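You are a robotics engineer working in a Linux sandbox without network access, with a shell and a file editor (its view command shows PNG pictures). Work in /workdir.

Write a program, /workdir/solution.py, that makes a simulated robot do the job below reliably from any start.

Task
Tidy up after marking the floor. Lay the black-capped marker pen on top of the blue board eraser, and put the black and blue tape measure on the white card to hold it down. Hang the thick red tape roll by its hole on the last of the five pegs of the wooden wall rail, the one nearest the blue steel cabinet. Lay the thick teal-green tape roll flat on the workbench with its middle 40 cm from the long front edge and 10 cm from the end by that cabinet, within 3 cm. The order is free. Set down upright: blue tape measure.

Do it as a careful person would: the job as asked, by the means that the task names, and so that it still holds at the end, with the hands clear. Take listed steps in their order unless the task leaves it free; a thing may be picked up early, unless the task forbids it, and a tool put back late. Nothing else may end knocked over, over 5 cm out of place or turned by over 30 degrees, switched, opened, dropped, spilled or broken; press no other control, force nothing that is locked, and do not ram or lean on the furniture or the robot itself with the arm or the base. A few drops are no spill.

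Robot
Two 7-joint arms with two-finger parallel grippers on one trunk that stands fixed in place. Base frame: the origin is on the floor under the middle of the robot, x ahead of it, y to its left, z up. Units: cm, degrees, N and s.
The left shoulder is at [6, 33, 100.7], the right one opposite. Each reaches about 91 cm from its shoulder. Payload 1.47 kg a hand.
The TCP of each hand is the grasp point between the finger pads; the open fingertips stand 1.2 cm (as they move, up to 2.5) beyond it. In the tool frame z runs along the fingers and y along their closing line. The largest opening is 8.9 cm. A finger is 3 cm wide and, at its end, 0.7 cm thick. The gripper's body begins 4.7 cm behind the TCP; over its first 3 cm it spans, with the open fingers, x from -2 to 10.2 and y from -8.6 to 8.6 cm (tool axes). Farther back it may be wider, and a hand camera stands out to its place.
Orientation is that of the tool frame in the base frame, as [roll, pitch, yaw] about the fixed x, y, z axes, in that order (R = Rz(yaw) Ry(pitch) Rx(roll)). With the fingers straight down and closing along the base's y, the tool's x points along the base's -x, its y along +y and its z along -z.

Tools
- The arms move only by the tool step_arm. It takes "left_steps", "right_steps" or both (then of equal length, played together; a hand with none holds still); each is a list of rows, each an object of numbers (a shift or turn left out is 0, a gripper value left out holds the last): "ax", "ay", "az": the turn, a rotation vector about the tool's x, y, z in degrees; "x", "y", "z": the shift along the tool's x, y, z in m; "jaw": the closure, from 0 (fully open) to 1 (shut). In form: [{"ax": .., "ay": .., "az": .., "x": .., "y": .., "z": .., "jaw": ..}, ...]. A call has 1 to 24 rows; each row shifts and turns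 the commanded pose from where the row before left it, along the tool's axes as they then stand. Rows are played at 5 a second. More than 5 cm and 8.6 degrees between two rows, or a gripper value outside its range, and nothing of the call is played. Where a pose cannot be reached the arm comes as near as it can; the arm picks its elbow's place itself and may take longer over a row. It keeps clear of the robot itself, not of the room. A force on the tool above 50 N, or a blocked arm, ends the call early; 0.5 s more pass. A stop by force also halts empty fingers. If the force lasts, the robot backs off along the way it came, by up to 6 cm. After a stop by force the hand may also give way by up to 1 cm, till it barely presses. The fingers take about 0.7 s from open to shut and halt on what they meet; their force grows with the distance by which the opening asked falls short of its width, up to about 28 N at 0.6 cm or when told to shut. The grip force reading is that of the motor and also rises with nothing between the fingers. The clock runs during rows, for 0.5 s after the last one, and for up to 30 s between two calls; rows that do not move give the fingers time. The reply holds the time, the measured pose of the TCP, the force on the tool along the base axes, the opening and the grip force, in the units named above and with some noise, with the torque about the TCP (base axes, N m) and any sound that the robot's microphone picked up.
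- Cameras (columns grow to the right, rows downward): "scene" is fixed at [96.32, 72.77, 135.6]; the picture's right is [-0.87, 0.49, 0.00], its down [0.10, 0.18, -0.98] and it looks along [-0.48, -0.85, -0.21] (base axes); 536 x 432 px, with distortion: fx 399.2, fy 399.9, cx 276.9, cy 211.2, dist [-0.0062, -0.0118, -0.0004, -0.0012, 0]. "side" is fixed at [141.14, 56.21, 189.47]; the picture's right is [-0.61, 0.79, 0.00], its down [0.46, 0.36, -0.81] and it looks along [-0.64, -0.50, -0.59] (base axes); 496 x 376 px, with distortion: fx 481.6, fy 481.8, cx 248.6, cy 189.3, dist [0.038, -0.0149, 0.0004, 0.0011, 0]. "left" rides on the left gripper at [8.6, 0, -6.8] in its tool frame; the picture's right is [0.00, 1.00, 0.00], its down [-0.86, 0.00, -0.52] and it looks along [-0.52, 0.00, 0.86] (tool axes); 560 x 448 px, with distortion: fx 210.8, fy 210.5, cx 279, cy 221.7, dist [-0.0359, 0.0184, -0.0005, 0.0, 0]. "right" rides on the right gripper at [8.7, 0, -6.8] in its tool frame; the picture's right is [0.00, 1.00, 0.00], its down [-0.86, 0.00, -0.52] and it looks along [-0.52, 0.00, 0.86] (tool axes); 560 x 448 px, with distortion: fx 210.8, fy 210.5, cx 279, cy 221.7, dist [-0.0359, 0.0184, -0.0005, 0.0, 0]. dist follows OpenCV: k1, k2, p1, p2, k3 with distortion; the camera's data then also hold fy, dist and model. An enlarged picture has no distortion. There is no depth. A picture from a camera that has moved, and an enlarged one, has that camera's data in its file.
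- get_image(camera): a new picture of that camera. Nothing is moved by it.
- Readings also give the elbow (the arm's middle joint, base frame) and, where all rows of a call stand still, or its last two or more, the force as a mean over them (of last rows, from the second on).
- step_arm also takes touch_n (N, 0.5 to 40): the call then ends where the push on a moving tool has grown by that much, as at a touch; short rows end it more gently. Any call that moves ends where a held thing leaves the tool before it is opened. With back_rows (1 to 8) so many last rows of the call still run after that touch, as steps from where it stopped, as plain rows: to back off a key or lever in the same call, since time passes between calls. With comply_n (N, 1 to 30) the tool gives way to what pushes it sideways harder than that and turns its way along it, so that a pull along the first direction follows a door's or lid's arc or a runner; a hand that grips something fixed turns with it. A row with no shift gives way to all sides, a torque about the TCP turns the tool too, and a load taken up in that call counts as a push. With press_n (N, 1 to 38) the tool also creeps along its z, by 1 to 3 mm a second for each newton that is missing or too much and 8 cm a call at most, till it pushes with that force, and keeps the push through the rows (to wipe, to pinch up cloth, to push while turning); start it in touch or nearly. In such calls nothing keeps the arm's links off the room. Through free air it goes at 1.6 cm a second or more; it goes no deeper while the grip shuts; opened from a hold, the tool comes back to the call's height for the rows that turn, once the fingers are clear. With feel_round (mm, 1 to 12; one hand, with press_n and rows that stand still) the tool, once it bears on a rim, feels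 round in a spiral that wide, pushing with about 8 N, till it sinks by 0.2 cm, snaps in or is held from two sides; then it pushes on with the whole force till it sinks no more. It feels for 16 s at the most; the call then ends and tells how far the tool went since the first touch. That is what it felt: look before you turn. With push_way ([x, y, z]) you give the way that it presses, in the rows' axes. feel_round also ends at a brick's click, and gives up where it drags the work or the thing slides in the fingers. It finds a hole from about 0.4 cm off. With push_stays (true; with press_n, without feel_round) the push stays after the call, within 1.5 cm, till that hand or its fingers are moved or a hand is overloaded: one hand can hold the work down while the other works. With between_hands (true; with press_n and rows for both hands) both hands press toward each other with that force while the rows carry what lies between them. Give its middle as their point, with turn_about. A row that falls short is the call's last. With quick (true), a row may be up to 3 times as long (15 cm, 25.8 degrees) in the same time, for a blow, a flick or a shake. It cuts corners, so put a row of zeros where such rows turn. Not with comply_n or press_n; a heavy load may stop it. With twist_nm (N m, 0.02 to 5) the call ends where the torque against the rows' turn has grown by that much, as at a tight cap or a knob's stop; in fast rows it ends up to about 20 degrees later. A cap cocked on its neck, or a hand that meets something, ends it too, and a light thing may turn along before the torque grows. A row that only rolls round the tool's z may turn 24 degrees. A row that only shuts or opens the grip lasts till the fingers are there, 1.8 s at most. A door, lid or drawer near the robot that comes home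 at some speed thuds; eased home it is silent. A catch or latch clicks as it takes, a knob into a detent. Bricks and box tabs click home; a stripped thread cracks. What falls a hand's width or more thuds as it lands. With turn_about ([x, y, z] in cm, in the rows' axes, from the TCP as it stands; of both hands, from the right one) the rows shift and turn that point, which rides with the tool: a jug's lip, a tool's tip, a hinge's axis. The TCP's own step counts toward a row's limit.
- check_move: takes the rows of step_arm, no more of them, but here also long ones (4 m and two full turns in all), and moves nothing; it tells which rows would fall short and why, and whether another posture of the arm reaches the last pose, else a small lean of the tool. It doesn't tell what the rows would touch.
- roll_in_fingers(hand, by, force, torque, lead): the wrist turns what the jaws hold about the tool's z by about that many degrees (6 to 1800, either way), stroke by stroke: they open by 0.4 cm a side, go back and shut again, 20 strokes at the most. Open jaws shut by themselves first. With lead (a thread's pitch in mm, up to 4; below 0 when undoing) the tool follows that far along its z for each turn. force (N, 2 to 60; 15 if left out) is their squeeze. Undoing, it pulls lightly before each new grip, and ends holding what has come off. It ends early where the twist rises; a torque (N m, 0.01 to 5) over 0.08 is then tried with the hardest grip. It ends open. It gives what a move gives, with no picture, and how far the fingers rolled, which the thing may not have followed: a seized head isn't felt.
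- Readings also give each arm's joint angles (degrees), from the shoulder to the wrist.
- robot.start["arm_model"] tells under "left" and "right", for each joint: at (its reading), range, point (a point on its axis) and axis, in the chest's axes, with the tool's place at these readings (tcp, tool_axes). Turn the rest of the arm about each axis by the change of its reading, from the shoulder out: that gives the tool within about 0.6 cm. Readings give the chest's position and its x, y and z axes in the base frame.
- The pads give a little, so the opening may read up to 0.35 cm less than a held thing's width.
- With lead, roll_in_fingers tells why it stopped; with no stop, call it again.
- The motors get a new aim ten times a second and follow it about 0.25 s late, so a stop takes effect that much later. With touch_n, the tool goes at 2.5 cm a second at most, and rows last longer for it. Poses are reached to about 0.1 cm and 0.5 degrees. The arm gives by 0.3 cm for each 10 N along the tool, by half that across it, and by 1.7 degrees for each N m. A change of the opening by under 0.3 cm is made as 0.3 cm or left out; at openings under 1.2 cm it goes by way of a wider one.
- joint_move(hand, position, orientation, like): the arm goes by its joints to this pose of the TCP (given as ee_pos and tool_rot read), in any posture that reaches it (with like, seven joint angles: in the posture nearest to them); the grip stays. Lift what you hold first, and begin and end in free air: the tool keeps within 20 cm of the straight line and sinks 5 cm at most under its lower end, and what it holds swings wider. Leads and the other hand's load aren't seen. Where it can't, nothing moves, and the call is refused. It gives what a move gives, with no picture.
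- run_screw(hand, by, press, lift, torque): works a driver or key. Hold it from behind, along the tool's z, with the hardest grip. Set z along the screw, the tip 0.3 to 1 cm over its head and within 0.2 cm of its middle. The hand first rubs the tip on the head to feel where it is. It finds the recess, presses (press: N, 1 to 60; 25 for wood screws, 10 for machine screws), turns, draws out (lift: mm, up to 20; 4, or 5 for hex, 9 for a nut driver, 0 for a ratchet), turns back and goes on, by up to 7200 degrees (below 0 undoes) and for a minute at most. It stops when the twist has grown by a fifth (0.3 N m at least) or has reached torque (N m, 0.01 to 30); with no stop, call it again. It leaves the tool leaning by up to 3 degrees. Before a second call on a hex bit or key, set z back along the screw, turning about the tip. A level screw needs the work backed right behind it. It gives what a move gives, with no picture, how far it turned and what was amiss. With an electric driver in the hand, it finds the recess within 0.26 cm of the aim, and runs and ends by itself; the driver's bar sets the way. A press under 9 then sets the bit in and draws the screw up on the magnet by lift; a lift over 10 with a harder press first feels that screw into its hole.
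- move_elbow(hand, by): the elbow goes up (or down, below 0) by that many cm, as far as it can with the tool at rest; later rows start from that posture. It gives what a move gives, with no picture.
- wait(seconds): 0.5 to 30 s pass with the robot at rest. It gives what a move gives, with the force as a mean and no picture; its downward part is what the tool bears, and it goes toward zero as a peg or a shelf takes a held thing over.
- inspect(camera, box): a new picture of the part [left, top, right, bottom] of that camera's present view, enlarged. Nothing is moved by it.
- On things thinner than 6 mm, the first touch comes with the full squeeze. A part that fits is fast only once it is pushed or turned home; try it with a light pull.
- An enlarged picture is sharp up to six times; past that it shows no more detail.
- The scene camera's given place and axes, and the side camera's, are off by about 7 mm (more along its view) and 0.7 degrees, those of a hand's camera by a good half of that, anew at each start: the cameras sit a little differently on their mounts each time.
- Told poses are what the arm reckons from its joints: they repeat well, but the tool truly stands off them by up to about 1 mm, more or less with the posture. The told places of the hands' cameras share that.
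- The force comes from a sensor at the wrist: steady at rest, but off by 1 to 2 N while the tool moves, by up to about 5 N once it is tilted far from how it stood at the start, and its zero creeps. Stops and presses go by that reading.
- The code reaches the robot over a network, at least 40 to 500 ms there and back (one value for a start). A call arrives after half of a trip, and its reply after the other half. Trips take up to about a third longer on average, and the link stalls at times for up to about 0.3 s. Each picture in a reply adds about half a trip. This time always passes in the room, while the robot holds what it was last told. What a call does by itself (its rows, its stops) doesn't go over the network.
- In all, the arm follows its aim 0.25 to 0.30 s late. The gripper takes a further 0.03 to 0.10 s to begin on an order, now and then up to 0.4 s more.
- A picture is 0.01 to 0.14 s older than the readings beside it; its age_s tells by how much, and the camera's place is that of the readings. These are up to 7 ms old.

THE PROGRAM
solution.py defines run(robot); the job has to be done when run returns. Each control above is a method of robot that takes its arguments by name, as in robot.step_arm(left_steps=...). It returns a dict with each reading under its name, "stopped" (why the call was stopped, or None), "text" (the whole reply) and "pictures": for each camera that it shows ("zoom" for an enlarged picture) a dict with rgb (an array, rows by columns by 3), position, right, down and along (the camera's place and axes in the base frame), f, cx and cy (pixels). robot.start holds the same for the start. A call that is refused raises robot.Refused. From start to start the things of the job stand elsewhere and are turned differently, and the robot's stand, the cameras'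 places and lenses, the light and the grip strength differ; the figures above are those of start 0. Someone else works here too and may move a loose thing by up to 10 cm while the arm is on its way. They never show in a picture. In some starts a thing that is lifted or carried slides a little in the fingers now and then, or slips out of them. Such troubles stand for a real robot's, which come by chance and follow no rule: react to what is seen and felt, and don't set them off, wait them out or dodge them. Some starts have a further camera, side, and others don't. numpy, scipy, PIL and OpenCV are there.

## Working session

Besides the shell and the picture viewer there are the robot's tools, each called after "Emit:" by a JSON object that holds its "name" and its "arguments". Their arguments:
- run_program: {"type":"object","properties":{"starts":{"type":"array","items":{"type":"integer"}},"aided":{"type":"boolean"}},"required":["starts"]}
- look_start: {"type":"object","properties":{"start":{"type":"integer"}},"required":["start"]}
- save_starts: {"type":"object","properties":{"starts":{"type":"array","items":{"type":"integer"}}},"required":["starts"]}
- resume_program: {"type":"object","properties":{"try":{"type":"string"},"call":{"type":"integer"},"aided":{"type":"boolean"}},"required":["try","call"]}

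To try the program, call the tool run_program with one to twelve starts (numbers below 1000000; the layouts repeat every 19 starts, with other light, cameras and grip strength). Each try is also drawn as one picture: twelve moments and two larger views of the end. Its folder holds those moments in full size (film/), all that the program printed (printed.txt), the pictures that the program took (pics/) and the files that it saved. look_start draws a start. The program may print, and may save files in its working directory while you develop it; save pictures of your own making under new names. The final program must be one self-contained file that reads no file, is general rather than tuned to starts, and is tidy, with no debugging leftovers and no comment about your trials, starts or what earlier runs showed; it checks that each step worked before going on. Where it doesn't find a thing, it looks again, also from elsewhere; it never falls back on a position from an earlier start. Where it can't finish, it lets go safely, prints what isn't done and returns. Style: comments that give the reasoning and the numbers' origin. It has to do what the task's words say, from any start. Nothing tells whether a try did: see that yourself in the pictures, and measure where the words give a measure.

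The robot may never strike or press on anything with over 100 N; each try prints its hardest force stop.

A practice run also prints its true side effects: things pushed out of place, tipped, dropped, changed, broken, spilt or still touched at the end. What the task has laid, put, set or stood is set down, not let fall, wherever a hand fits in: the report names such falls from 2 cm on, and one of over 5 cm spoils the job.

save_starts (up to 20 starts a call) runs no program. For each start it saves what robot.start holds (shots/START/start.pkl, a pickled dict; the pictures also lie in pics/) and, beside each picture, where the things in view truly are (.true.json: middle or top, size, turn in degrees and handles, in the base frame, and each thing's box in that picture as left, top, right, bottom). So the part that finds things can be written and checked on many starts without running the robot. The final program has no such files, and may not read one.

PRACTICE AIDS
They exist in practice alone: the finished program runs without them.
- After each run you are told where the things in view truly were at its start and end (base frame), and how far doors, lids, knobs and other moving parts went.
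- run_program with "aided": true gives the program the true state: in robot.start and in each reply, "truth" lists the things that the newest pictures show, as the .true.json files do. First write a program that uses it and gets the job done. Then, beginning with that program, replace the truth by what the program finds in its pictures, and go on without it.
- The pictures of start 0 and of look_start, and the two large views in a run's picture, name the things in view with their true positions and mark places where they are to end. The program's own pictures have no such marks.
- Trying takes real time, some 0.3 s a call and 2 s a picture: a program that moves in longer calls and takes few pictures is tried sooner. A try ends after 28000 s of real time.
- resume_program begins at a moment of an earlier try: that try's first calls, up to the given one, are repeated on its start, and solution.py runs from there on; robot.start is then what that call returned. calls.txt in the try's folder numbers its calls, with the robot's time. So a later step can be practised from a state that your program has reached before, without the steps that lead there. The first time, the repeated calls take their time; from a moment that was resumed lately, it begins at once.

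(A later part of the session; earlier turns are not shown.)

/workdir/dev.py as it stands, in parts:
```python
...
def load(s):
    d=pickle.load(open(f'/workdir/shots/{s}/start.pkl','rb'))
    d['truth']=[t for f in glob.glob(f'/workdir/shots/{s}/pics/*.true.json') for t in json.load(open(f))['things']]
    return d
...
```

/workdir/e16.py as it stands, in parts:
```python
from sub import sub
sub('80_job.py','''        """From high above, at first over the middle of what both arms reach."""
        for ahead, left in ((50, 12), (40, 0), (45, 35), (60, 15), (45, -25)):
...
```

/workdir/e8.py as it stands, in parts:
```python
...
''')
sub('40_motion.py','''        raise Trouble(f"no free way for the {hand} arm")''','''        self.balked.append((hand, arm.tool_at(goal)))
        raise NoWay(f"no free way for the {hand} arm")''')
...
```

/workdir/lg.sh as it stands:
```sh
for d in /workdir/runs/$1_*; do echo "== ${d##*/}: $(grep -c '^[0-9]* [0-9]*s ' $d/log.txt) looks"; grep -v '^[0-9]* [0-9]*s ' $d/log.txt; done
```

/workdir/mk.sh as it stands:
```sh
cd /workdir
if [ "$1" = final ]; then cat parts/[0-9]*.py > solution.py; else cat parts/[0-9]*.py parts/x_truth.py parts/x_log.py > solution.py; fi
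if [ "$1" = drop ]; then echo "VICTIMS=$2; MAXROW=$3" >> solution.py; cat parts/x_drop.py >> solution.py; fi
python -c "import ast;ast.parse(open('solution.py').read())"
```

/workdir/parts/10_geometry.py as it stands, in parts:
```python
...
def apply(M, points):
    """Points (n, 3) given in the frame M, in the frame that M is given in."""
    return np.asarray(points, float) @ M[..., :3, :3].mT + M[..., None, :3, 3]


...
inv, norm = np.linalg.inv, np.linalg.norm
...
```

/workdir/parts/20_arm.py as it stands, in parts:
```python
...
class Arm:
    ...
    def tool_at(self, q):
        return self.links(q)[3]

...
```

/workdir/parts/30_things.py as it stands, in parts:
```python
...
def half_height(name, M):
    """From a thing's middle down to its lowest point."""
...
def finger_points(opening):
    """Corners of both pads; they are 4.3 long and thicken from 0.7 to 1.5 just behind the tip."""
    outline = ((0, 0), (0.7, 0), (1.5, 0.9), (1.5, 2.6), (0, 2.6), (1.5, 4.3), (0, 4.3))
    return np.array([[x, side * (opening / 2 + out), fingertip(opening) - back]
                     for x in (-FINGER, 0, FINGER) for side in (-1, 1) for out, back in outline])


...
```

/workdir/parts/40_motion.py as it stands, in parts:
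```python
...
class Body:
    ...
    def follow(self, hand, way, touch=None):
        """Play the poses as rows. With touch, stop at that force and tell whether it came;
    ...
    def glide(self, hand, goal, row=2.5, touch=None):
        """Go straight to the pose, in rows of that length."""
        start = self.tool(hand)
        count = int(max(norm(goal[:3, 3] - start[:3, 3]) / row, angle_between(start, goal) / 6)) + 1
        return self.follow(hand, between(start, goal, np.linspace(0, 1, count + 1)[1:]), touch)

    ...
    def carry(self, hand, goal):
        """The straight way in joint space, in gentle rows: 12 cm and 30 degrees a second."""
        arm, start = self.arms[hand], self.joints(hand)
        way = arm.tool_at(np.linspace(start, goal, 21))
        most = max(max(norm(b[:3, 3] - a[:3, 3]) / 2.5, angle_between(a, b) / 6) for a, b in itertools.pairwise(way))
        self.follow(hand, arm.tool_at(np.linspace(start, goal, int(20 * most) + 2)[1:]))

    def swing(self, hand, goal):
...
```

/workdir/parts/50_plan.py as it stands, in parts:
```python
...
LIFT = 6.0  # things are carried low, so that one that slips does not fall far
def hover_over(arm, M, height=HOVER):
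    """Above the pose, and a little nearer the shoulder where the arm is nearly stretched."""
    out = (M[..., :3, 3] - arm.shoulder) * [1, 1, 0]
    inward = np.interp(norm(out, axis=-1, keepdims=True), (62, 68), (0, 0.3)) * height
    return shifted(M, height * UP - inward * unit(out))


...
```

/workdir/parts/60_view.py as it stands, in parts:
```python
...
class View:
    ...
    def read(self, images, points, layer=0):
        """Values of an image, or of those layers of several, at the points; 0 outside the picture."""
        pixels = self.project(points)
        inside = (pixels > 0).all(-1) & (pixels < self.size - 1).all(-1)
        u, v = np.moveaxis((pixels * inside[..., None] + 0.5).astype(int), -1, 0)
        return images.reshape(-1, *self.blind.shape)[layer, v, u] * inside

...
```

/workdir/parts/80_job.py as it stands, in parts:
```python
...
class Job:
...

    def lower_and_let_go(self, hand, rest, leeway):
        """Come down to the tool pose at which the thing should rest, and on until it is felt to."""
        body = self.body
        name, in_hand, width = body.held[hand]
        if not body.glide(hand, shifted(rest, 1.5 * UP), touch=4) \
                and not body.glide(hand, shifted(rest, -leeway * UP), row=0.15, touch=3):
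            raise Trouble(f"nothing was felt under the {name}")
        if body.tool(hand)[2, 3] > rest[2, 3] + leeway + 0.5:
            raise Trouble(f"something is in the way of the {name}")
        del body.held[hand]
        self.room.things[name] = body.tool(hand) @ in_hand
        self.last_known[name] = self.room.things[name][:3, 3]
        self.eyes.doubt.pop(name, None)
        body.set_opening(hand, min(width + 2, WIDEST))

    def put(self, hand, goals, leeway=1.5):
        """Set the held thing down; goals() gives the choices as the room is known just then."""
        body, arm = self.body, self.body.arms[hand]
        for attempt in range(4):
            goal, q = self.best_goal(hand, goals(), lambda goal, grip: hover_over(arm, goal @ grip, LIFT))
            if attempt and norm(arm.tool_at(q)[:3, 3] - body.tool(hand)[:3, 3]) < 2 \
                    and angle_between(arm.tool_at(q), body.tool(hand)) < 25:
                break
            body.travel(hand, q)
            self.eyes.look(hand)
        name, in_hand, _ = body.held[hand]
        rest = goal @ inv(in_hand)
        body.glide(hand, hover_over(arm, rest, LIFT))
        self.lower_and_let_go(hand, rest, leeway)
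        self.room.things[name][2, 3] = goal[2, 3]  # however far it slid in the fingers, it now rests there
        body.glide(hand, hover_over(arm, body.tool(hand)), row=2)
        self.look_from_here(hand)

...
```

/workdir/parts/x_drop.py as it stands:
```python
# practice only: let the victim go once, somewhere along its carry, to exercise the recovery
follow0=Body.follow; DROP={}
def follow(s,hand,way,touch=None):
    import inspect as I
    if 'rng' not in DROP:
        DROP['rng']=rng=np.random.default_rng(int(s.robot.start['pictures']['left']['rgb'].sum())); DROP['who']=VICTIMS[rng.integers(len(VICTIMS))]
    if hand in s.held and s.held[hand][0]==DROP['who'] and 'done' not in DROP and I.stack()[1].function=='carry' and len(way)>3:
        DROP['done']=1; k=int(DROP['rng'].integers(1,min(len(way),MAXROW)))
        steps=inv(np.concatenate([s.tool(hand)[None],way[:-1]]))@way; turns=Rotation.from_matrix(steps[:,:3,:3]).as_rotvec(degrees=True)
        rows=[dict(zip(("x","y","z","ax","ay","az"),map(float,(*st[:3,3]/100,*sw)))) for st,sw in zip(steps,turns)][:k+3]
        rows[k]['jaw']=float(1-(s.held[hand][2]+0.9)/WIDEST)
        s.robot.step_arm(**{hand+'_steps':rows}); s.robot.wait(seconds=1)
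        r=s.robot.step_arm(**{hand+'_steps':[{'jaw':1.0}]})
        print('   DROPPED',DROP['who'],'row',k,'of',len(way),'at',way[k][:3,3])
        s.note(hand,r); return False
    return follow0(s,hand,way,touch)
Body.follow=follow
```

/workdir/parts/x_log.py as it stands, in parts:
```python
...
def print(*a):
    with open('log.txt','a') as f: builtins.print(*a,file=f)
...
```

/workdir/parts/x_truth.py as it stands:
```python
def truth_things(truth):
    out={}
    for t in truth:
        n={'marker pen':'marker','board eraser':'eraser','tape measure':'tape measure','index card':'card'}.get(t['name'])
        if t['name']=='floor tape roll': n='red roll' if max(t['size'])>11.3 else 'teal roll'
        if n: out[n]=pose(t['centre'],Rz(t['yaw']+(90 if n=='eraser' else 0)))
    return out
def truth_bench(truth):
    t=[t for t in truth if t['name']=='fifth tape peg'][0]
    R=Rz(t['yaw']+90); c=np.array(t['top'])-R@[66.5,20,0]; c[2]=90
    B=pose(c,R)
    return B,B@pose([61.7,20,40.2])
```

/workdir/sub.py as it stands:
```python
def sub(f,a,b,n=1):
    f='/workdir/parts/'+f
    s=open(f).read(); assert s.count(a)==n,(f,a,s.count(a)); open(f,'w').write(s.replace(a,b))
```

Emit:
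{"name": "run_program", "arguments": {"starts": [62,63,64,65,66,67,68,69,70,71], "aided": true}}

```text
start 62: the program ran to its end; ended at 240 s after 117 calls; force stops 0; side effects: none; picture: runs/019_start62/film.png
truly, at the start (base frame, cm): marker pen middle [39.2, 2.8, 90.9], turned -27.0 degrees; board eraser middle [47.4, -10.7, 91.5], turned 35.0 degrees; tape measure middle [69.1, -12.2, 93.3], turned -21.0 degrees; index card middle [78.8, -6.3, 90.1], turned -25.0 degrees; floor tape roll middle [63.4, -26.8, 92.5], turned -8.0 degrees; fifth tape peg top [85.9, -36.4, 130.6], turned -135.0 degrees; floor tape roll middle [52.0, 9.1, 92.5], turned -129.0 degrees; workbench top top [139.7, 40.7, 90.0], turned 135.0 degrees
truly, at the end (base frame, cm): marker pen middle [47.6, -11.0, 93.9], turned -55.0 degrees; board eraser middle [47.4, -10.7, 91.5], turned 35.0 degrees; tape measure middle [78.7, -6.4, 93.6], turned 5.0 degrees; index card middle [78.9, -6.3, 90.1], turned -25.0 degrees; floor tape roll middle [85.1, -35.5, 127.0], turned -140.0 degrees; fifth tape peg top [85.9, -36.4, 130.6], turned -135.0 degrees; floor tape roll middle [60.3, -24.7, 92.5], turned -176.0 degrees; lid middle [48.1, -73.5, 108.3], turned 135.0 degrees; rubber stamp middle [41.0, -41.0, 93.8], turned -135.0 degrees; first aid cabinet door middle [36.5, -77.6, 148.0], turned to 0.0 degrees (shut 0.0, open 105.0); drink bottle middle [48.1, -73.5, 99.4], turned 135.0 degrees
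truly, parts that move: first aid cabinet door turns from 0 (shut) to 105 (open) degrees: 0 at the start, 0 to 0 on the way, 0 at the end; top drawer slides from 0 (shut) to 455 (open) mm: 0 at the start, 0 to 0 on the way, 0 at the end; equipment cleaner bottle trigger turns from 0 (shut) to 20 (open) degrees: -0 at the start, -0 to -0 on the way, -0 at the end; second drawer slides from 0 (shut) to 455 (open) mm: 0 at the start, 0 to 0 on the way, 0 at the end

start 63: the program ran to its end; ended at 230 s after 128 calls; force stops 0; side effects: loan card was pushed out of place; picture: runs/019_start63/film.png
truly, at the start (base frame, cm): marker pen middle [35.7, 0.6, 90.9], turned 80.0 degrees; board eraser middle [46.4, -5.2, 91.5], turned 135.0 degrees; tape measure middle [73.1, -9.7, 93.3], turned -89.0 degrees; index card middle [73.8, 9.1, 90.1], turned 109.0 degrees; floor tape roll middle [60.0, -23.5, 92.5], turned -5.0 degrees; fifth tape peg top [89.4, -32.9, 130.6], turned -135.0 degrees; floor tape roll middle [52.3, 8.3, 92.5], turned 133.0 degrees
truly, at the end (base frame, cm): marker pen middle [46.6, -5.5, 93.9], turned 44.0 degrees; board eraser middle [46.4, -5.2, 91.5], turned 135.0 degrees; tape measure middle [73.4, 14.7, 93.6], turned -160.0 degrees; index card middle [73.5, 14.7, 90.1], turned 95.0 degrees; floor tape roll middle [88.8, -32.1, 127.0], turned -110.0 degrees; fifth tape peg top [89.4, -32.9, 130.6], turned -135.0 degrees; floor tape roll middle [63.6, -21.1, 92.5], turned 103.0 degrees; lid middle [51.6, -70.0, 108.3], turned 135.0 degrees; first aid cabinet door middle [40.0, -74.1, 148.0], turned to 0.0 degrees (shut 0.0, open 105.0); rubber stamp middle [44.5, -37.5, 93.8], turned -135.0 degrees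; drink bottle middle [51.6, -70.0, 99.4], turned 135.0 degrees
truly, parts that move: first aid cabinet door turns from 0 (shut) to 105 (open) degrees: 0 at the start, 0 to 0 on the way, 0 at the end; top drawer slides from 0 (shut) to 455 (open) mm: 0 at the start, 0 to 0 on the way, 0 at the end; equipment cleaner bottle trigger turns from 0 (shut) to 20 (open) degrees: -0 at the start, -0 to -0 on the way, -0 at the end; second drawer slides from 0 (shut) to 455 (open) mm: 0 at the start, 0 to 0 on the way, 0 at the end

start 64: the program ran to its end; ended at 255 s after 115 calls; force stops 0; side effects: none; picture: runs/019_start64/film.png
truly, at the start (base frame, cm): marker pen middle [35.4, -0.1, 90.9], turned 132.0 degrees; board eraser middle [43.1, 1.5, 91.5], turned -122.0 degrees; tape measure middle [52.8, -27.3, 93.3], turned -137.0 degrees; index card middle [63.6, 0.8, 90.1], turned 81.0 degrees; floor tape roll middle [65.8, -21.4, 92.5], turned -67.0 degrees; fifth tape peg top [85.9, -36.4, 130.6], turned -135.0 degrees; floor tape roll middle [53.0, 11.7, 92.5], turned 60.0 degrees; workbench top top [139.7, 40.7, 90.0], turned 135.0 degrees
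truly, at the end (base frame, cm): marker pen middle [42.9, 1.5, 93.9], turned 149.0 degrees; board eraser middle [43.1, 1.5, 91.5], turned -122.0 degrees; tape measure middle [63.7, 0.6, 93.6], turned 95.0 degrees; index card middle [63.6, 0.8, 90.1], turned 81.0 degrees; floor tape roll middle [85.2, -35.6, 127.0], turned 47.0 degrees; fifth tape peg top [85.9, -36.4, 130.6], turned -135.0 degrees; floor tape roll middle [59.9, -24.6, 92.5], turned -19.0 degrees; lid middle [48.1, -73.5, 108.3], turned 135.0 degrees; rubber stamp middle [41.0, -41.0, 93.8], turned -135.0 degrees; first aid cabinet door middle [36.5, -77.6, 148.0], turned to 0.0 degrees (shut 0.0, open 105.0); drink bottle middle [48.1, -73.5, 99.4], turned 135.0 degrees
truly, parts that move: top drawer slides from 0 (shut) to 455 (open) mm: 0 at the start, 0 to 0 on the way, 0 at the end; second drawer slides from 0 (shut) to 455 (open) mm: 0 at the start, 0 to 0 on the way, 0 at the end; equipment cleaner bottle trigger turns from 0 (shut) to 20 (open) degrees: -0 at the start, -0 to -0 on the way, -0 at the end; first aid cabinet door turns from 0 (shut) to 105 (open) degrees: 0 at the start, 0 to 0 on the way, 0 at the end; kitchen scale tare button slides from 0 (shut) to 2 (open) mm: -0 at the start, -0 to -0 on the way, -0 at the end

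start 65: the program ran to its end; ended at 277 s after 145 calls; force stops 0; side effects: none; picture: runs/019_start65/film.png
truly, at the start (base frame, cm): marker pen middle [44.8, 5.4, 90.9], turned -134.0 degrees; board eraser middle [51.0, -19.4, 91.5], turned 47.0 degrees; tape measure middle [57.1, -14.3, 93.3], turned 127.0 degrees; index card middle [80.0, 2.8, 90.1], turned -114.0 degrees; floor tape roll middle [67.5, -23.4, 92.5], turned -124.0 degrees; fifth tape peg top [93.0, -36.4, 130.6], turned -135.0 degrees; floor tape roll middle [60.5, 3.1, 92.5], turned 97.0 degrees; workbench top top [146.7, 40.7, 90.0], turned 135.0 degrees
truly, at the end (base frame, cm): marker pen middle [51.0, -19.3, 93.9], turned 137.0 degrees; board eraser middle [51.0, -19.4, 91.5], turned 47.0 degrees; tape measure middle [82.4, 6.9, 93.6], turned 154.0 degrees; index card middle [82.2, 7.0, 90.1], turned -116.0 degrees; floor tape roll middle [92.2, -35.5, 127.0], turned -122.0 degrees; fifth tape peg top [93.0, -36.4, 130.6], turned -135.0 degrees; floor tape roll middle [67.2, -24.5, 92.5], turned 54.0 degrees; rubber stamp middle [48.1, -41.0, 93.8], turned -135.0 degrees; lid middle [55.2, -73.5, 108.3], turned 135.0 degrees; first aid cabinet door middle [43.6, -77.6, 148.0], turned to 0.0 degrees (shut 0.0, open 105.0)
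truly, parts that move: equipment cleaner bottle trigger turns from 0 (shut) to 20 (open) degrees: -0 at the start, -0 to -0 on the way, -0 at the end; top drawer slides from 0 (shut) to 455 (open) mm: 0 at the start, 0 to 0 on the way, 0 at the end; second drawer slides from 0 (shut) to 455 (open) mm: 0 at the start, 0 to 0 on the way, 0 at the end; first aid cabinet door turns from 0 (shut) to 105 (open) degrees: 0 at the start, 0 to 0 on the way, 0 at the end

start 66: the program ran to its end; ended at 252 s after 133 calls; force stops 0; side effects: none; picture: runs/019_start66/film.png
truly, at the start (base frame, cm): marker pen middle [25.8, 21.6, 90.9], turned -134.0 degrees; board eraser middle [38.8, 22.8, 91.5], turned 2.0 degrees; tape measure middle [51.1, 40.6, 93.3], turned 99.0 degrees; index card middle [62.5, 50.6, 90.1], turned -156.0 degrees; floor tape roll middle [61.5, 27.5, 92.5], turned 150.0 degrees; fifth tape peg top [86.5, 35.0, 130.6], turned -90.0 degrees; floor tape roll middle [40.3, 40.0, 92.5], turned 156.0 degrees; workbench top top [70.0, 127.5, 90.0], turned -180.0 degrees
truly, at the end (base frame, cm): marker pen middle [38.9, 22.7, 93.9], turned -90.0 degrees; board eraser middle [38.8, 22.8, 91.5], turned 2.0 degrees; tape measure middle [62.5, 50.8, 93.6], turned 68.0 degrees; index card middle [62.5, 50.6, 90.1], turned -157.0 degrees; floor tape roll middle [85.2, 35.0, 127.0], turned 91.0 degrees; fifth tape peg top [86.5, 35.0, 130.6], turned -90.0 degrees; floor tape roll middle [59.8, 24.8, 92.5], turned 98.0 degrees
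truly, parts that move: second drawer slides from 0 (shut) to 455 (open) mm: 0 at the start, 0 to 0 on the way, 0 at the end; kitchen scale tare button slides from 0 (shut) to 2 (open) mm: -0 at the start, -0 to -0 on the way, -0 at the end; first aid cabinet door turns from 0 (shut) to 105 (open) degrees: 0 at the start, 0 to 0 on the way, 0 at the end; equipment cleaner bottle trigger turns from 0 (shut) to 20 (open) degrees: -0 at the start, -0 to -0 on the way, -0 at the end

start 67: the program ran to its end; ended at 268 s after 126 calls; force stops 0; side effects: none; picture: runs/019_start67/film.png
truly, at the start (base frame, cm): marker pen middle [43.0, -7.4, 90.9], turned 46.0 degrees; board eraser middle [54.0, -7.8, 91.5], turned -50.0 degrees; tape measure middle [51.3, -19.8, 93.3], turned -43.0 degrees; index card middle [74.5, 4.4, 90.1], turned -6.0 degrees; floor tape roll middle [72.1, -24.0, 92.5], turned -151.0 degrees; fifth tape peg top [93.0, -36.4, 130.6], turned -135.0 degrees; floor tape roll middle [60.3, 10.4, 92.5], turned -133.0 degrees; workbench top top [146.7, 40.7, 90.0], turned 135.0 degrees
truly, at the end (base frame, cm): marker pen middle [52.0, -5.6, 93.9], turned 46.0 degrees; board eraser middle [51.9, -5.4, 91.5], turned -44.0 degrees; tape measure middle [74.5, 4.5, 93.6], turned -21.0 degrees; index card middle [74.5, 4.4, 90.1], turned -6.0 degrees; floor tape roll middle [92.3, -35.7, 127.0], turned -128.0 degrees; fifth tape peg top [93.0, -36.4, 130.6], turned -135.0 degrees; floor tape roll middle [67.3, -24.8, 92.5], turned -165.0 degrees; rubber stamp middle [48.1, -41.0, 93.8], turned -135.0 degrees; lid middle [55.2, -73.5, 108.3], turned 135.0 degrees; first aid cabinet door middle [43.6, -77.6, 148.0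], turned to 0.0 degrees (shut 0.0, open 105.0)
truly, parts that move: equipment cleaner bottle trigger turns from 0 (shut) to 20 (open) degrees: -0 at the start, -0 to -0 on the way, -0 at the end; top drawer slides from 0 (shut) to 455 (open) mm: 0 at the start, 0 to 0 on the way, 0 at the end; second drawer slides from 0 (shut) to 455 (open) mm: 0 at the start, 0 to 0 on the way, 0 at the end; first aid cabinet door turns from 0 (shut) to 105 (open) degrees: 0 at the start, 0 to 0 on the way, 0 at the end

start 68: the program ran to its end; ended at 247 s after 140 calls; force stops 0; side effects: none; picture: runs/019_start68/film.png
truly, at the start (base frame, cm): marker pen middle [42.9, -0.7, 90.9], turned 49.0 degrees; board eraser middle [51.8, -11.8, 91.5], turned 132.0 degrees; tape measure middle [58.4, -16.9, 93.3], turned -59.0 degrees; index card middle [79.5, 11.5, 90.1], turned -112.0 degrees; floor tape roll middle [74.2, -14.6, 92.5], turned -134.0 degrees; fifth tape peg top [89.4, -32.9, 130.6], turned -135.0 degrees; floor tape roll middle [52.8, 14.3, 92.5], turned 25.0 degrees; workbench top top [143.2, 44.2, 90.0], turned 135.0 degrees
truly, at the end (base frame, cm): marker pen middle [52.1, -11.9, 93.9], turned 42.0 degrees; board eraser middle [51.8, -11.8, 91.5], turned 132.0 degrees; tape measure middle [84.2, 7.5, 93.6], turned -20.0 degrees; index card middle [83.8, 7.5, 90.1], turned -110.0 degrees; floor tape roll middle [88.5, -32.0, 127.0], turned -145.0 degrees; fifth tape peg top [89.4, -32.9, 130.6], turned -135.0 degrees; floor tape roll middle [63.7, -20.7, 92.5], turned -55.0 degrees; lid middle [51.6, -70.0, 108.3], turned 135.0 degrees; first aid cabinet door middle [40.0, -74.1, 148.0], turned to 0.0 degrees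 (shut 0.0, open 105.0); rubber stamp middle [44.5, -37.5, 93.8], turned -135.0 degrees; drink bottle middle [51.6, -70.0, 99.4], turned 135.0 degrees
truly, parts that move: first aid cabinet door turns from 0 (shut) to 105 (open) degrees: 0 at the start, 0 to 0 on the way, 0 at the end; second drawer slides from 0 (shut) to 455 (open) mm: 0 at the start, 0 to 0 on the way, 0 at the end; equipment cleaner bottle trigger turns from 0 (shut) to 20 (open) degrees: -0 at the start, -0 to -0 on the way, -0 at the end

start 69: the program ran to its end; ended at 183 s after 105 calls; force stops 0; side effects: none; picture: runs/019_start69/film.png
truly, at the start (base frame, cm): marker pen middle [25.0, 27.3, 90.9], turned -70.0 degrees; board eraser middle [38.1, 27.8, 91.5], turned -107.0 degrees; tape measure middle [49.9, 32.0, 93.3], turned -9.0 degrees; index card middle [57.6, 45.2, 90.1], turned -37.0 degrees; floor tape roll middle [61.3, 30.2, 92.5], turned 176.0 degrees; fifth tape peg top [86.5, 40.0, 130.6], turned -90.0 degrees; floor tape roll middle [31.4, 44.4, 92.5], turned -162.0 degrees
truly, at the end (base frame, cm): marker pen middle [38.0, 27.9, 93.9], turned -16.0 degrees; board eraser middle [38.1, 27.8, 91.5], turned -107.0 degrees; tape measure middle [57.3, 45.4, 93.6], turned -22.0 degrees; index card middle [57.6, 45.2, 90.1], turned -37.0 degrees; floor tape roll middle [85.3, 40.0, 127.0], turned -89.0 degrees; fifth tape peg top [86.5, 40.0, 130.6], turned -90.0 degrees; floor tape roll middle [60.1, 29.9, 92.5], turned 121.0 degrees
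truly, parts that move: second drawer slides from 0 (shut) to 455 (open) mm: 0 at the start, 0 to 0 on the way, 0 at the end; equipment cleaner bottle trigger turns from 0 (shut) to 20 (open) degrees: -0 at the start, -0 to -0 on the way, -0 at the end

start 70: the program ran to its end; ended at 218 s after 112 calls; force stops 0; side effects: none; picture: runs/019_start70/film.png
truly, at the start (base frame, cm): marker pen middle [25.2, 22.6, 90.9], turned 162.0 degrees; board eraser middle [43.1, 25.4, 91.5], turned 99.0 degrees; tape measure middle [65.3, 18.3, 93.3], turned 42.0 degrees; index card middle [46.6, 61.2, 90.1], turned -38.0 degrees; floor tape roll middle [60.2, 30.4, 92.5], turned 0.0 degrees; fifth tape peg top [86.5, 35.0, 130.6], turned -90.0 degrees; floor tape roll middle [52.4, 46.7, 92.5], turned 116.0 degrees; workbench top top [70.0, 127.5, 90.0], turned -180.0 degrees
truly, at the end (base frame, cm): marker pen middle [43.3, 25.3, 93.9], turned 9.0 degrees; board eraser middle [43.1, 25.4, 91.5], turned 98.0 degrees; tape measure middle [46.6, 61.1, 93.6], turned 143.0 degrees; index card middle [46.6, 61.2, 90.1], turned -38.0 degrees; floor tape roll middle [85.6, 35.0, 127.0], turned 91.0 degrees; fifth tape peg top [86.5, 35.0, 130.6], turned -90.0 degrees; floor tape roll middle [60.4, 24.9, 92.5], turned 103.0 degrees; workbench top top [70.0, 127.5, 90.0], turned -180.0 degrees
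truly, parts that move: top drawer slides from 0 (shut) to 455 (open) mm: 0 at the start, 0 to 0 on the way, 0 at the end; second drawer slides from 0 (shut) to 455 (open) mm: 0 at the start, 0 to 0 on the way, 0 at the end; first aid cabinet door turns from 0 (shut) to 105 (open) degrees: 0 at the start, 0 to 0 on the way, 0 at the end

start 71: the program ran to its end; ended at 160 s after 77 calls; force stops 0; side effects: loan card was pushed out of place; picture: runs/019_start71/film.png
truly, at the start (base frame, cm): marker pen middle [42.6, -5.4, 90.9], turned 44.0 degrees; board eraser middle [49.9, -8.7, 91.5], turned 135.0 degrees; tape measure middle [57.8, -18.2, 93.3], turned 69.0 degrees; index card middle [79.6, -10.5, 90.1], turned -9.0 degrees; floor tape roll middle [68.3, -23.6, 92.5], turned 134.0 degrees; fifth tape peg top [93.0, -36.4, 130.6], turned -135.0 degrees; floor tape roll middle [55.4, 9.8, 92.5], turned 85.0 degrees; workbench top top [146.7, 40.7, 90.0], turned 135.0 degrees
truly, at the end (base frame, cm): marker pen middle [42.6, -5.4, 90.9], turned 44.0 degrees; board eraser middle [49.9, -8.7, 91.5], turned 135.0 degrees; tape measure middle [63.6, -2.2, 93.3], turned -158.0 degrees; index card middle [84.9, -10.2, 90.1], turned 0.0 degrees; floor tape roll middle [92.1, -35.5, 127.0], turned 57.0 degrees; fifth tape peg top [93.0, -36.4, 130.6], turned -135.0 degrees; floor tape roll middle [55.4, 9.8, 92.5], turned 85.0 degrees; rubber stamp middle [48.1, -41.0, 93.8], turned -135.0 degrees; lid middle [55.2, -73.5, 108.3], turned 135.0 degrees; first aid cabinet door middle [43.6, -77.6, 148.0], turned to 0.0 degrees (shut 0.0, open 105.0)
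truly, parts that move: first aid cabinet door turns from 0 (shut) to 105 (open) degrees: 0 at the start, 0 to 0 on the way, 0 at the end; top drawer slides from 0 (shut) to 455 (open) mm: 0 at the start, 0 to 0 on the way, 0 at the end
```

```bash
cd /workdir && sh lg.sh 019 | cut -c1-200 | grep -v "marker LOST\|marker now"; tail -22 runs/019_start71/log.txt | cut -c1-200
```

```text
== 019_start62: 26 looks
   DROPPED tape measure row 2 of 5 at [ 73.4  -8.7 100.5]
At 120 s: the tape measure slipped out of the fingers.
   ! tape measure now at [73.5 -9.8 93.3] up 1
All four things are in place.
== 019_start63: 27 looks
   DROPPED tape measure row 7 of 9 at [72.3  5.6 99.7]
At 117 s: the tape measure slipped out of the fingers.
   ! card now at [73.5 14.6 90.1] up 1
   ! tape measure now at [72.6  3.5 93.3] up 1
All four things are in place.
== 019_start64: 26 looks
   DROPPED tape measure row 8 of 23 at [ 58.1 -16.7  99.8]
At 124 s: the tape measure slipped out of the fingers.
   ! tape measure now at [ 59.1 -18.2  93.3] up 1
All four things are in place.
== 019_start65: 32 looks
   DROPPED tape measure row 9 of 12 at [ 74.9   0.  100.3]
At 116 s: the tape measure slipped out of the fingers.
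   ! card now at [82.5  7.  90.1] up 1
   ! tape measure now at [74.4 -1.  93.3] up 1
   stopped: stopped in row 1 (left hand): the held thing left the tool; the commanded pose is now the measured one
At 154 s: the tape measure slipped out of the fingers.
   ! tape measure now at [80.3  5.7 93.3] up 1
All four things are in place.
== 019_start66: 33 looks
   DROPPED tape measure row 4 of 7 at [ 59.6  47.5 100.9]
At 95 s: the tape measure slipped out of the fingers.
   ! tape measure now at [58.9 47.  93.3] up 1
At 117 s: something is in the way of the tape measure.
All four things are in place.
== 019_start67: 27 looks
   ! red roll ERR [-1.   0.1  0. ] 0 
   ! card ERR [-1.  -0.1  0. ] -0
   DROPPED tape measure row 5 of 14 at [ 60.7  -9.9 100.2]
At 126 s: the tape measure slipped out of the fingers.
   ! eraser LOST
   ! eraser now at [52.1 -5.4 91.5] up 1 
   ! tape measure now at [ 59.3 -11.7  93.3] up 1
All four things are in place.
== 019_start68: 30 looks
   DROPPED tape measure row 10 of 15 at [ 73.5   4.1 100.1]
At 118 s: the tape measure slipped out of the fingers.
   ! tape measure now at [73.5  2.  93.3] up 1
   ! card now at [83.9  7.6 90.1] up 1
At 133 s: the tape measure cannot be brought to its goal as it is held.
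   stopped: stopped in row 1 (left hand): the held thing left the tool; the commanded pose is now the measured one
At 133 s: the tape measure slipped out of the fingers.
   ! tape measure now at [71.6  2.8 93.3] up 1
All four things are in place.
== 019_start69: 26 looks
   ! tape measure ERR [ 0.1 -0.4  0. ] 11
   DROPPED tape measure row 3 of 7 at [ 54.9  39.  100.6]
At 86 s: the tape measure slipped out of the fingers.
   ! tape measure now at [54.2 37.4 93.3] up 1
All four things are in place.
== 019_start70: 26 looks
   ! tape measure ERR [-0.   0.5  0. ] -8
   ! tape measure ERR [0.3 0.7 0. ] -11
   DROPPED tape measure row 11 of 21 at [ 59.2  45.9 103.1]
At 96 s: the tape measure slipped out of the fingers.
   ! tape measure now at [60.9 45.7 93.3] up 1
All four things are in place.
== 019_start71: 19 looks
   DROPPED tape measure row 14 of 22 at [ 71.7 -12.5  98.7]
   ! card now at [ 82.9 -10.5  90.1] up 1
   ! card now at [ 85.1 -10.1  90.1] up 1
At 127 s: the tape measure cannot be brought to its goal as it is held.
At 136 s: something is in the way of the tape measure.
At 143 s: something is in the way of the tape measure.
At 150 s: something is in the way of the tape measure.
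Not done: tape measure, teal roll, marker
5 45s move/take right [ 65.7 -27.6 102. ]
6 53s move/take right [ 66.  -27.7  94. ]
7 78s move/hang right [ 74.9 -24.6 126.6]
8 100s move/hang right [ 75.4 -27.1 127.2]
9 104s move/take right [ 58.  -18.  102.1]
10 111s move/take right [ 58.  -18.1  94. ]
   DROPPED tape measure row 14 of 22 at [ 71.7 -12.5  98.7]
11 124s move/put right [ 73.5 -11.9  99.1] 
   ! card now at [ 82.9 -10.5  90.1] up 1
12 127s move/put right [ 79.4 -11.  100.2] 
   ! card now at [ 85.1 -10.1  90.1] up 1
At 127 s: the tape measure cannot be brought to its goal as it is held.
13 129s attempt/recover right [ 79.2 -11.1 101. ]
14 132s set_aside/put right [ 67.2  -9.8 100.1]
At 136 s: something is in the way of the tape measure.
15 137s attempt/recover right [ 67.1  -9.7 100.9]
16 139s set_aside/put right [ 64.2  -1.6 100.2]
At 143 s: something is in the way of the tape measure.
17 144s attempt/recover right [ 64.2  -1.6 100.9]
18 146s set_aside/put right [ 64.3  -1.7 100.1]
At 150 s: something is in the way of the tape measure.
Not done: tape measure, teal roll, marker
```

```bash
cd /workdir && grep -l "slipped" runs/*/log.txt runs/*/printed.txt 2>/dev/null | tr '\n' ' '; echo; sed -n 10,26p runs/019_start66/log.txt | cut -c1-160; sed -n 10,30p runs/019_start68/log.txt | cut -c1-160; sed -n 10,26p runs/019_start65/log.txt | cut -c1-160; sed -n 9,16p runs/018_start52/log.txt| cut -c1-160; ls runs/019_start63/film
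```

```text
runs/006_start15/log.txt runs/006_start8/log.txt runs/013_start19/log.txt runs/015_start49/log.txt runs/018_start52/log.txt runs/019_start62/log.txt runs/019_start63/log.txt runs/019_start64/log.txt runs/019_start65/log.txt runs/019_start66/log.txt runs/019_start67/log.txt runs/019_start68/log.txt runs/019_start69/log.txt runs/019_start70/log.txt 
9 78s move/take left [ 51.1  40.5 102.1]
10 85s move/take left [51.1 40.6 94.1]
   DROPPED tape measure row 4 of 7 at [ 59.6  47.5 100.9]
At 95 s: the tape measure slipped out of the fingers.
11 98s attempt/recover left [ 62.4  50.5 101. ] 
   ! tape measure now at [58.9 47.  93.3] up 1
12 101s move/take left [ 58.9  47.  102.1]
13 108s move/take left [58.8 46.9 94.2]
14 113s move/put left [ 62.5  50.5 100.5]
At 117 s: something is in the way of the tape measure.
15 118s attempt/recover left [ 62.4  50.6 101. ]
16 122s set_aside/put left [ 29.8  48.8 100.1]
17 131s set_aside/put left [ 29.7  48.9 105.2]
18 133s move/take left [ 44.8  41.1 102. ]
19 140s move/take left [44.6 41.1 94. ]
20 147s move/put left [ 63.   21.8 100.1]
21 159s move/put left [ 62.9  21.7 102.1]
9 102s move/take left [ 56.7 -14.8 102.1]
10 109s move/take left [ 58.3 -16.7  94. ]
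   DROPPED tape measure row 10 of 15 at [ 73.5   4.1 100.1]
At 118 s: the tape measure slipped out of the fingers.
11 121s attempt/recover left [ 75.3   8.4 101. ] 
   ! tape measure now at [73.5  2.  93.3] up 1
12 122s move/take left [ 71.    3.3 102.1]
13 129s move/take left [73.2  2.2 94.1] 
   ! card now at [83.9  7.6 90.1] up 1
At 133 s: the tape measure cannot be brought to its goal as it is held.
   stopped: stopped in row 1 (left hand): the held thing left the tool; the commanded pose is now the measured one
At 133 s: the tape measure slipped out of the fingers.
14 136s attempt/recover left [ 71.3   3.1 101. ] 
   ! tape measure now at [71.6  2.8 93.3] up 1
15 145s move/take right [ 50.5  10.4 102. ]
16 152s move/take right [50.6 10.4 94. ]
17 160s move/put right [ 59.2 -20.8 100.1]
18 172s move/put right [ 59.4 -19.5 102.5]
19 175s move/take right [ 43.   -0.4 100.8]
20 182s move/take right [42.7 -0.5 92.7]
21 187s move/put right [ 51.8 -11.5 101.7]
9 98s move/take left [ 55.4 -12.4 102. ]
10 106s move/take left [ 56.8 -13.8  93.9]
   DROPPED tape measure row 9 of 12 at [ 74.9   0.  100.3]
At 116 s: the tape measure slipped out of the fingers.
11 118s attempt/recover left [ 77.8   3.8 101. ] 
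   ! card now at [82.5  7.  90.1] up 1
12 122s find_things/look_down left [ 43.7 -12.5 113.6]
13 132s find_things/look_down right [ 45.   -3.5 111. ] 
   ! tape measure now at [74.4 -1.  93.3] up 1
14 139s move/take left [ 71.8   0.2 102.1]
15 147s move/take left [74.6 -1.2 94.1]
16 153s move/put left [ 79.8   6.2 100.6]
   stopped: stopped in row 1 (left hand): the held thing left the tool; the commanded pose is now the measured one
At 154 s: the tape measure slipped out of the fingers.
17 156s attempt/recover left [ 79.6   6.4 101. ] 
   ! tape measure now at [80.3  5.7 93.3] up 1
18 168s move/take right [ 58.2  -0.7 102. ]
8 86s move/hang right [ 74.9 -23.9 124.7]
9 91s move/take right [ 58.1 -17.7 102.1]
10 98s move/take right [ 57.9 -17.9  94. ]
   stopped: stopped in row 5 (right hand): the held thing left the tool; the commanded pose is now the measured one
At 103 s: the tape measure slipped out of the fingers.
11 106s attempt/recover right [ 61.8 -16.3 101. ] 
   ! tape measure now at [ 59.5 -16.6  93.3] up 1
12 113s move/take right [ 59.3 -17.  102.1]
00_0s.png
01_21s.png
02_40s.png
03_65s.png
04_77s.png
05_97s.png
06_110s.png
07_133s.png
08_152s.png
09_178s.png
10_200s.png
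11_230s.png
```

```bash
cd /workdir && cat > t19.py <<'EOF'
import sys
exec(open('dev.py').read())
for f in sorted(glob.glob(sys.argv[1])):
    st,D=pickle.load(open(f,'rb')); last=truth_things(st.get('truth',[])); out=[]; seen={}
    for k,d in enumerate(D):
        for n,M in truth_things(d['truth']).items():
            if n in sys.argv[2:] and n in last and norm(M[:3,3]-last[n][:3,3])>1: out.append(f"{n} {last[n][:2,3]}->{M[:2,3]} between looks {seen.get(n)} and {k} ({d['tag']})")
            last[n]=M; seen[n]=k
    if out: print(f.split('/')[1],*out,sep='\n    ')
EOF
python t19.py 'runs/01[3-9]_*/data.pkl' card eraser; for r in 006_start15 006_start8 013_start19 015_start49; do grep -B3 -A2 slipped runs/$r/log.txt | cut -c1-150; echo; done
```

```text
019_start63
    card [73.8  9.1]->[73.5 14.7] between looks 10 and 11 (attempt/recover)
019_start65
    card [80.   2.8]->[82.4  7. ] between looks 10 and 11 (attempt/recover)
019_start67
    eraser [54.  -7.8]->[51.9 -5.4] between looks 10 and 11 (attempt/recover)
019_start68
    card [79.5 11.5]->[83.8  7.5] between looks 12 and 13 (move/take)
019_start71
    card [ 79.6 -10.5]->[ 82.9 -10.4] between looks 10 and 11 (move/put)
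    card [ 82.9 -10.4]->[ 84.9 -10.2] between looks 11 and 12 (move/put)
  48s hover    tcp [ 77.9 -22.8 102. ] obj [80.6, -22.5, 93.3] yaw -99.0 tilt 1 in-hand [-1.3 -0.7  9. ] op 8.88 F [0.4, 0.0, -0.2] q [15. 34. -8. 70.
  53s down     tcp [ 80.2 -22.4  94. ] obj [80.6, -22.5, 93.3] yaw -99.0 tilt 1 in-hand [0.1 0.1 0.8] op 8.88 F [-0.1, 0.1, -0.1] q [15. 42. -8. 70. -
  55s shut     tcp [ 80.2 -22.4  94. ] obj [80.7, -22.3, 93.3] yaw -99.0 tilt 0 in-hand [ 0.1 -0.1  0.9] op 7.2 F [-0.6, 0.0, 2.0] q [15. 42. -8. 70. 
   !! TROUBLE the tape measure slipped out of the fingers
  57s trouble  tcp [ 21.9  51.8 122. ] obj [78.7, -22.7, 93.3] yaw -98.0 tilt 1 in-hand [-28.2 -89.4  28.5] op 8.88 F [-0.2, 0.0, -0.3] q [  51.  -35.
  57s trouble  tcp [ 78.  -22.8 101.9] obj [78.7, -22.7, 93.3] yaw -98.0 tilt 1 in-hand [-2.9 -0.2  8.1] op 1.55 F [0.4, 0.7, -0.5] q [15. 34. -7. 70.

  61s down     tcp [ 56.8 -13.9  93.9] obj [57.1, -14.3, 93.3] yaw 127.0 tilt 1 in-hand [0.  0.  0.8] op 6.48 F [0.1, -0.1, 0.0] q [-40.  25.  -2. 102
  63s shut     tcp [ 56.8 -13.9  94. ] obj [57.1, -14.3, 93.3] yaw 127.0 tilt 0 in-hand [0.  0.  0.8] op 3.2 F [-0.9, 1.1, 1.2] q [-40.  25.  -3. 102.
  64s lifted   tcp [ 55.  -12.2 101.9] obj [55.3, -12.6, 101.3] yaw 126.0 tilt 1 in-hand [ 0.  -0.   0.8] op 3.2 F [0.2, -0.1, -3.1] q [-40.  15.  -2.
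   !! TROUBLE the tape measure slipped out of the fingers
   !! MOVED card [80.   2.8 90.1] -> [81.3  4.  90.4] at trouble
  66s trouble  tcp [ 75.2   1.4 102.7] obj [76.9, -0.4, 91.8] yaw 172.0 tilt 87 in-hand [-4.3  0.8 10.3] op 0.0 F [1.2, 1.7, 0.2] q [-22.  34.  -4.  7

88s move/hang right [ 73.3 -21.3 123.9] [ 31.  21.  -4.  82. -93.  73. 149.]
93s move/take right [ 56.4 -22.  102. ] [  5.  32.   7.  63.   3. 109.  16.]
100s move/take right [ 56.5 -22.1  94. ] [ 4. 32.  7. 76.  3. 96. 15.]
At 107 s: the tape measure slipped out of the fingers.
110s attempt/recover right [ 60.1 -15.8 101. ] [11. 33.  4. 63.  7. 98. 44.]
116s move/take right [ 57.8 -19.7 102.1] [   2.   24.   13.   75.    2.   94. -151.]

9 103s move/take left [ 56.8 -14.9 102.1]
10 111s move/take left [ 58.2 -16.6  94.2]
   stopped: stopped in row 5 (left hand): the held thing left the tool; the commanded pose is now the measured one
At 114 s: the tape measure slipped out of the fingers.
11 116s attempt/recover left [ 56.7 -15.2 101. ] 
   ! tape measure now at [ 57.5 -16.4  93.3] up 1
```

```bash
cd /workdir && cat > e17.py <<'EOF'
from sub import sub
sub('80_job.py','''    def lower_and_let_go(self, hand, rest, leeway):
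        """Come down to the tool pose at which the thing should rest, and on until it is felt to."""
''','''    def lower_and_let_go(self, hand, rest, leeway, slide=0.0):
        """Come down to the tool pose at which the thing should rest, and on until it is felt to.
        That may be a leeway higher or lower, or higher by what it can slide in the fingers."""
''')
sub('80_job.py','''rest[2, 3] + leeway + 0.5:''','''rest[2, 3] + max(leeway + 0.5, slide):''')
sub('80_job.py','''        name, in_hand, _ = body.held[hand]
        rest = goal @ inv(in_hand)
        body.glide(hand, hover_over(arm, rest, LIFT))
        self.lower_and_let_go(hand, rest, leeway)
''','''        name, in_hand, width = body.held[hand]
        rest = goal @ inv(in_hand)
        body.glide(hand, hover_over(arm, rest, LIFT))
        top_over_tips = goal[2, 3] + half_height(name, goal) - apply(rest, finger_points(width))[:, 2].min()
        self.lower_and_let_go(hand, rest, leeway, top_over_tips)
''')
sub('40_motion.py','''        self.follow(hand, arm.tool_at(np.linspace(start, goal, int(20 * most) + 2)[1:]))
''','''        way = arm.tool_at(np.linspace(start, goal, int(20 * most) + 2))
        way[:, 2, 3] = np.maximum(way[:, 2, 3], way[[0, -1], 2, 3].min())  # without sagging between its ends
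        self.follow(hand, way[1:])
''')
EOF
python e17.py; sh mk.sh drop "['teal roll','marker','red roll']" 12
```

```text
(no output)
```

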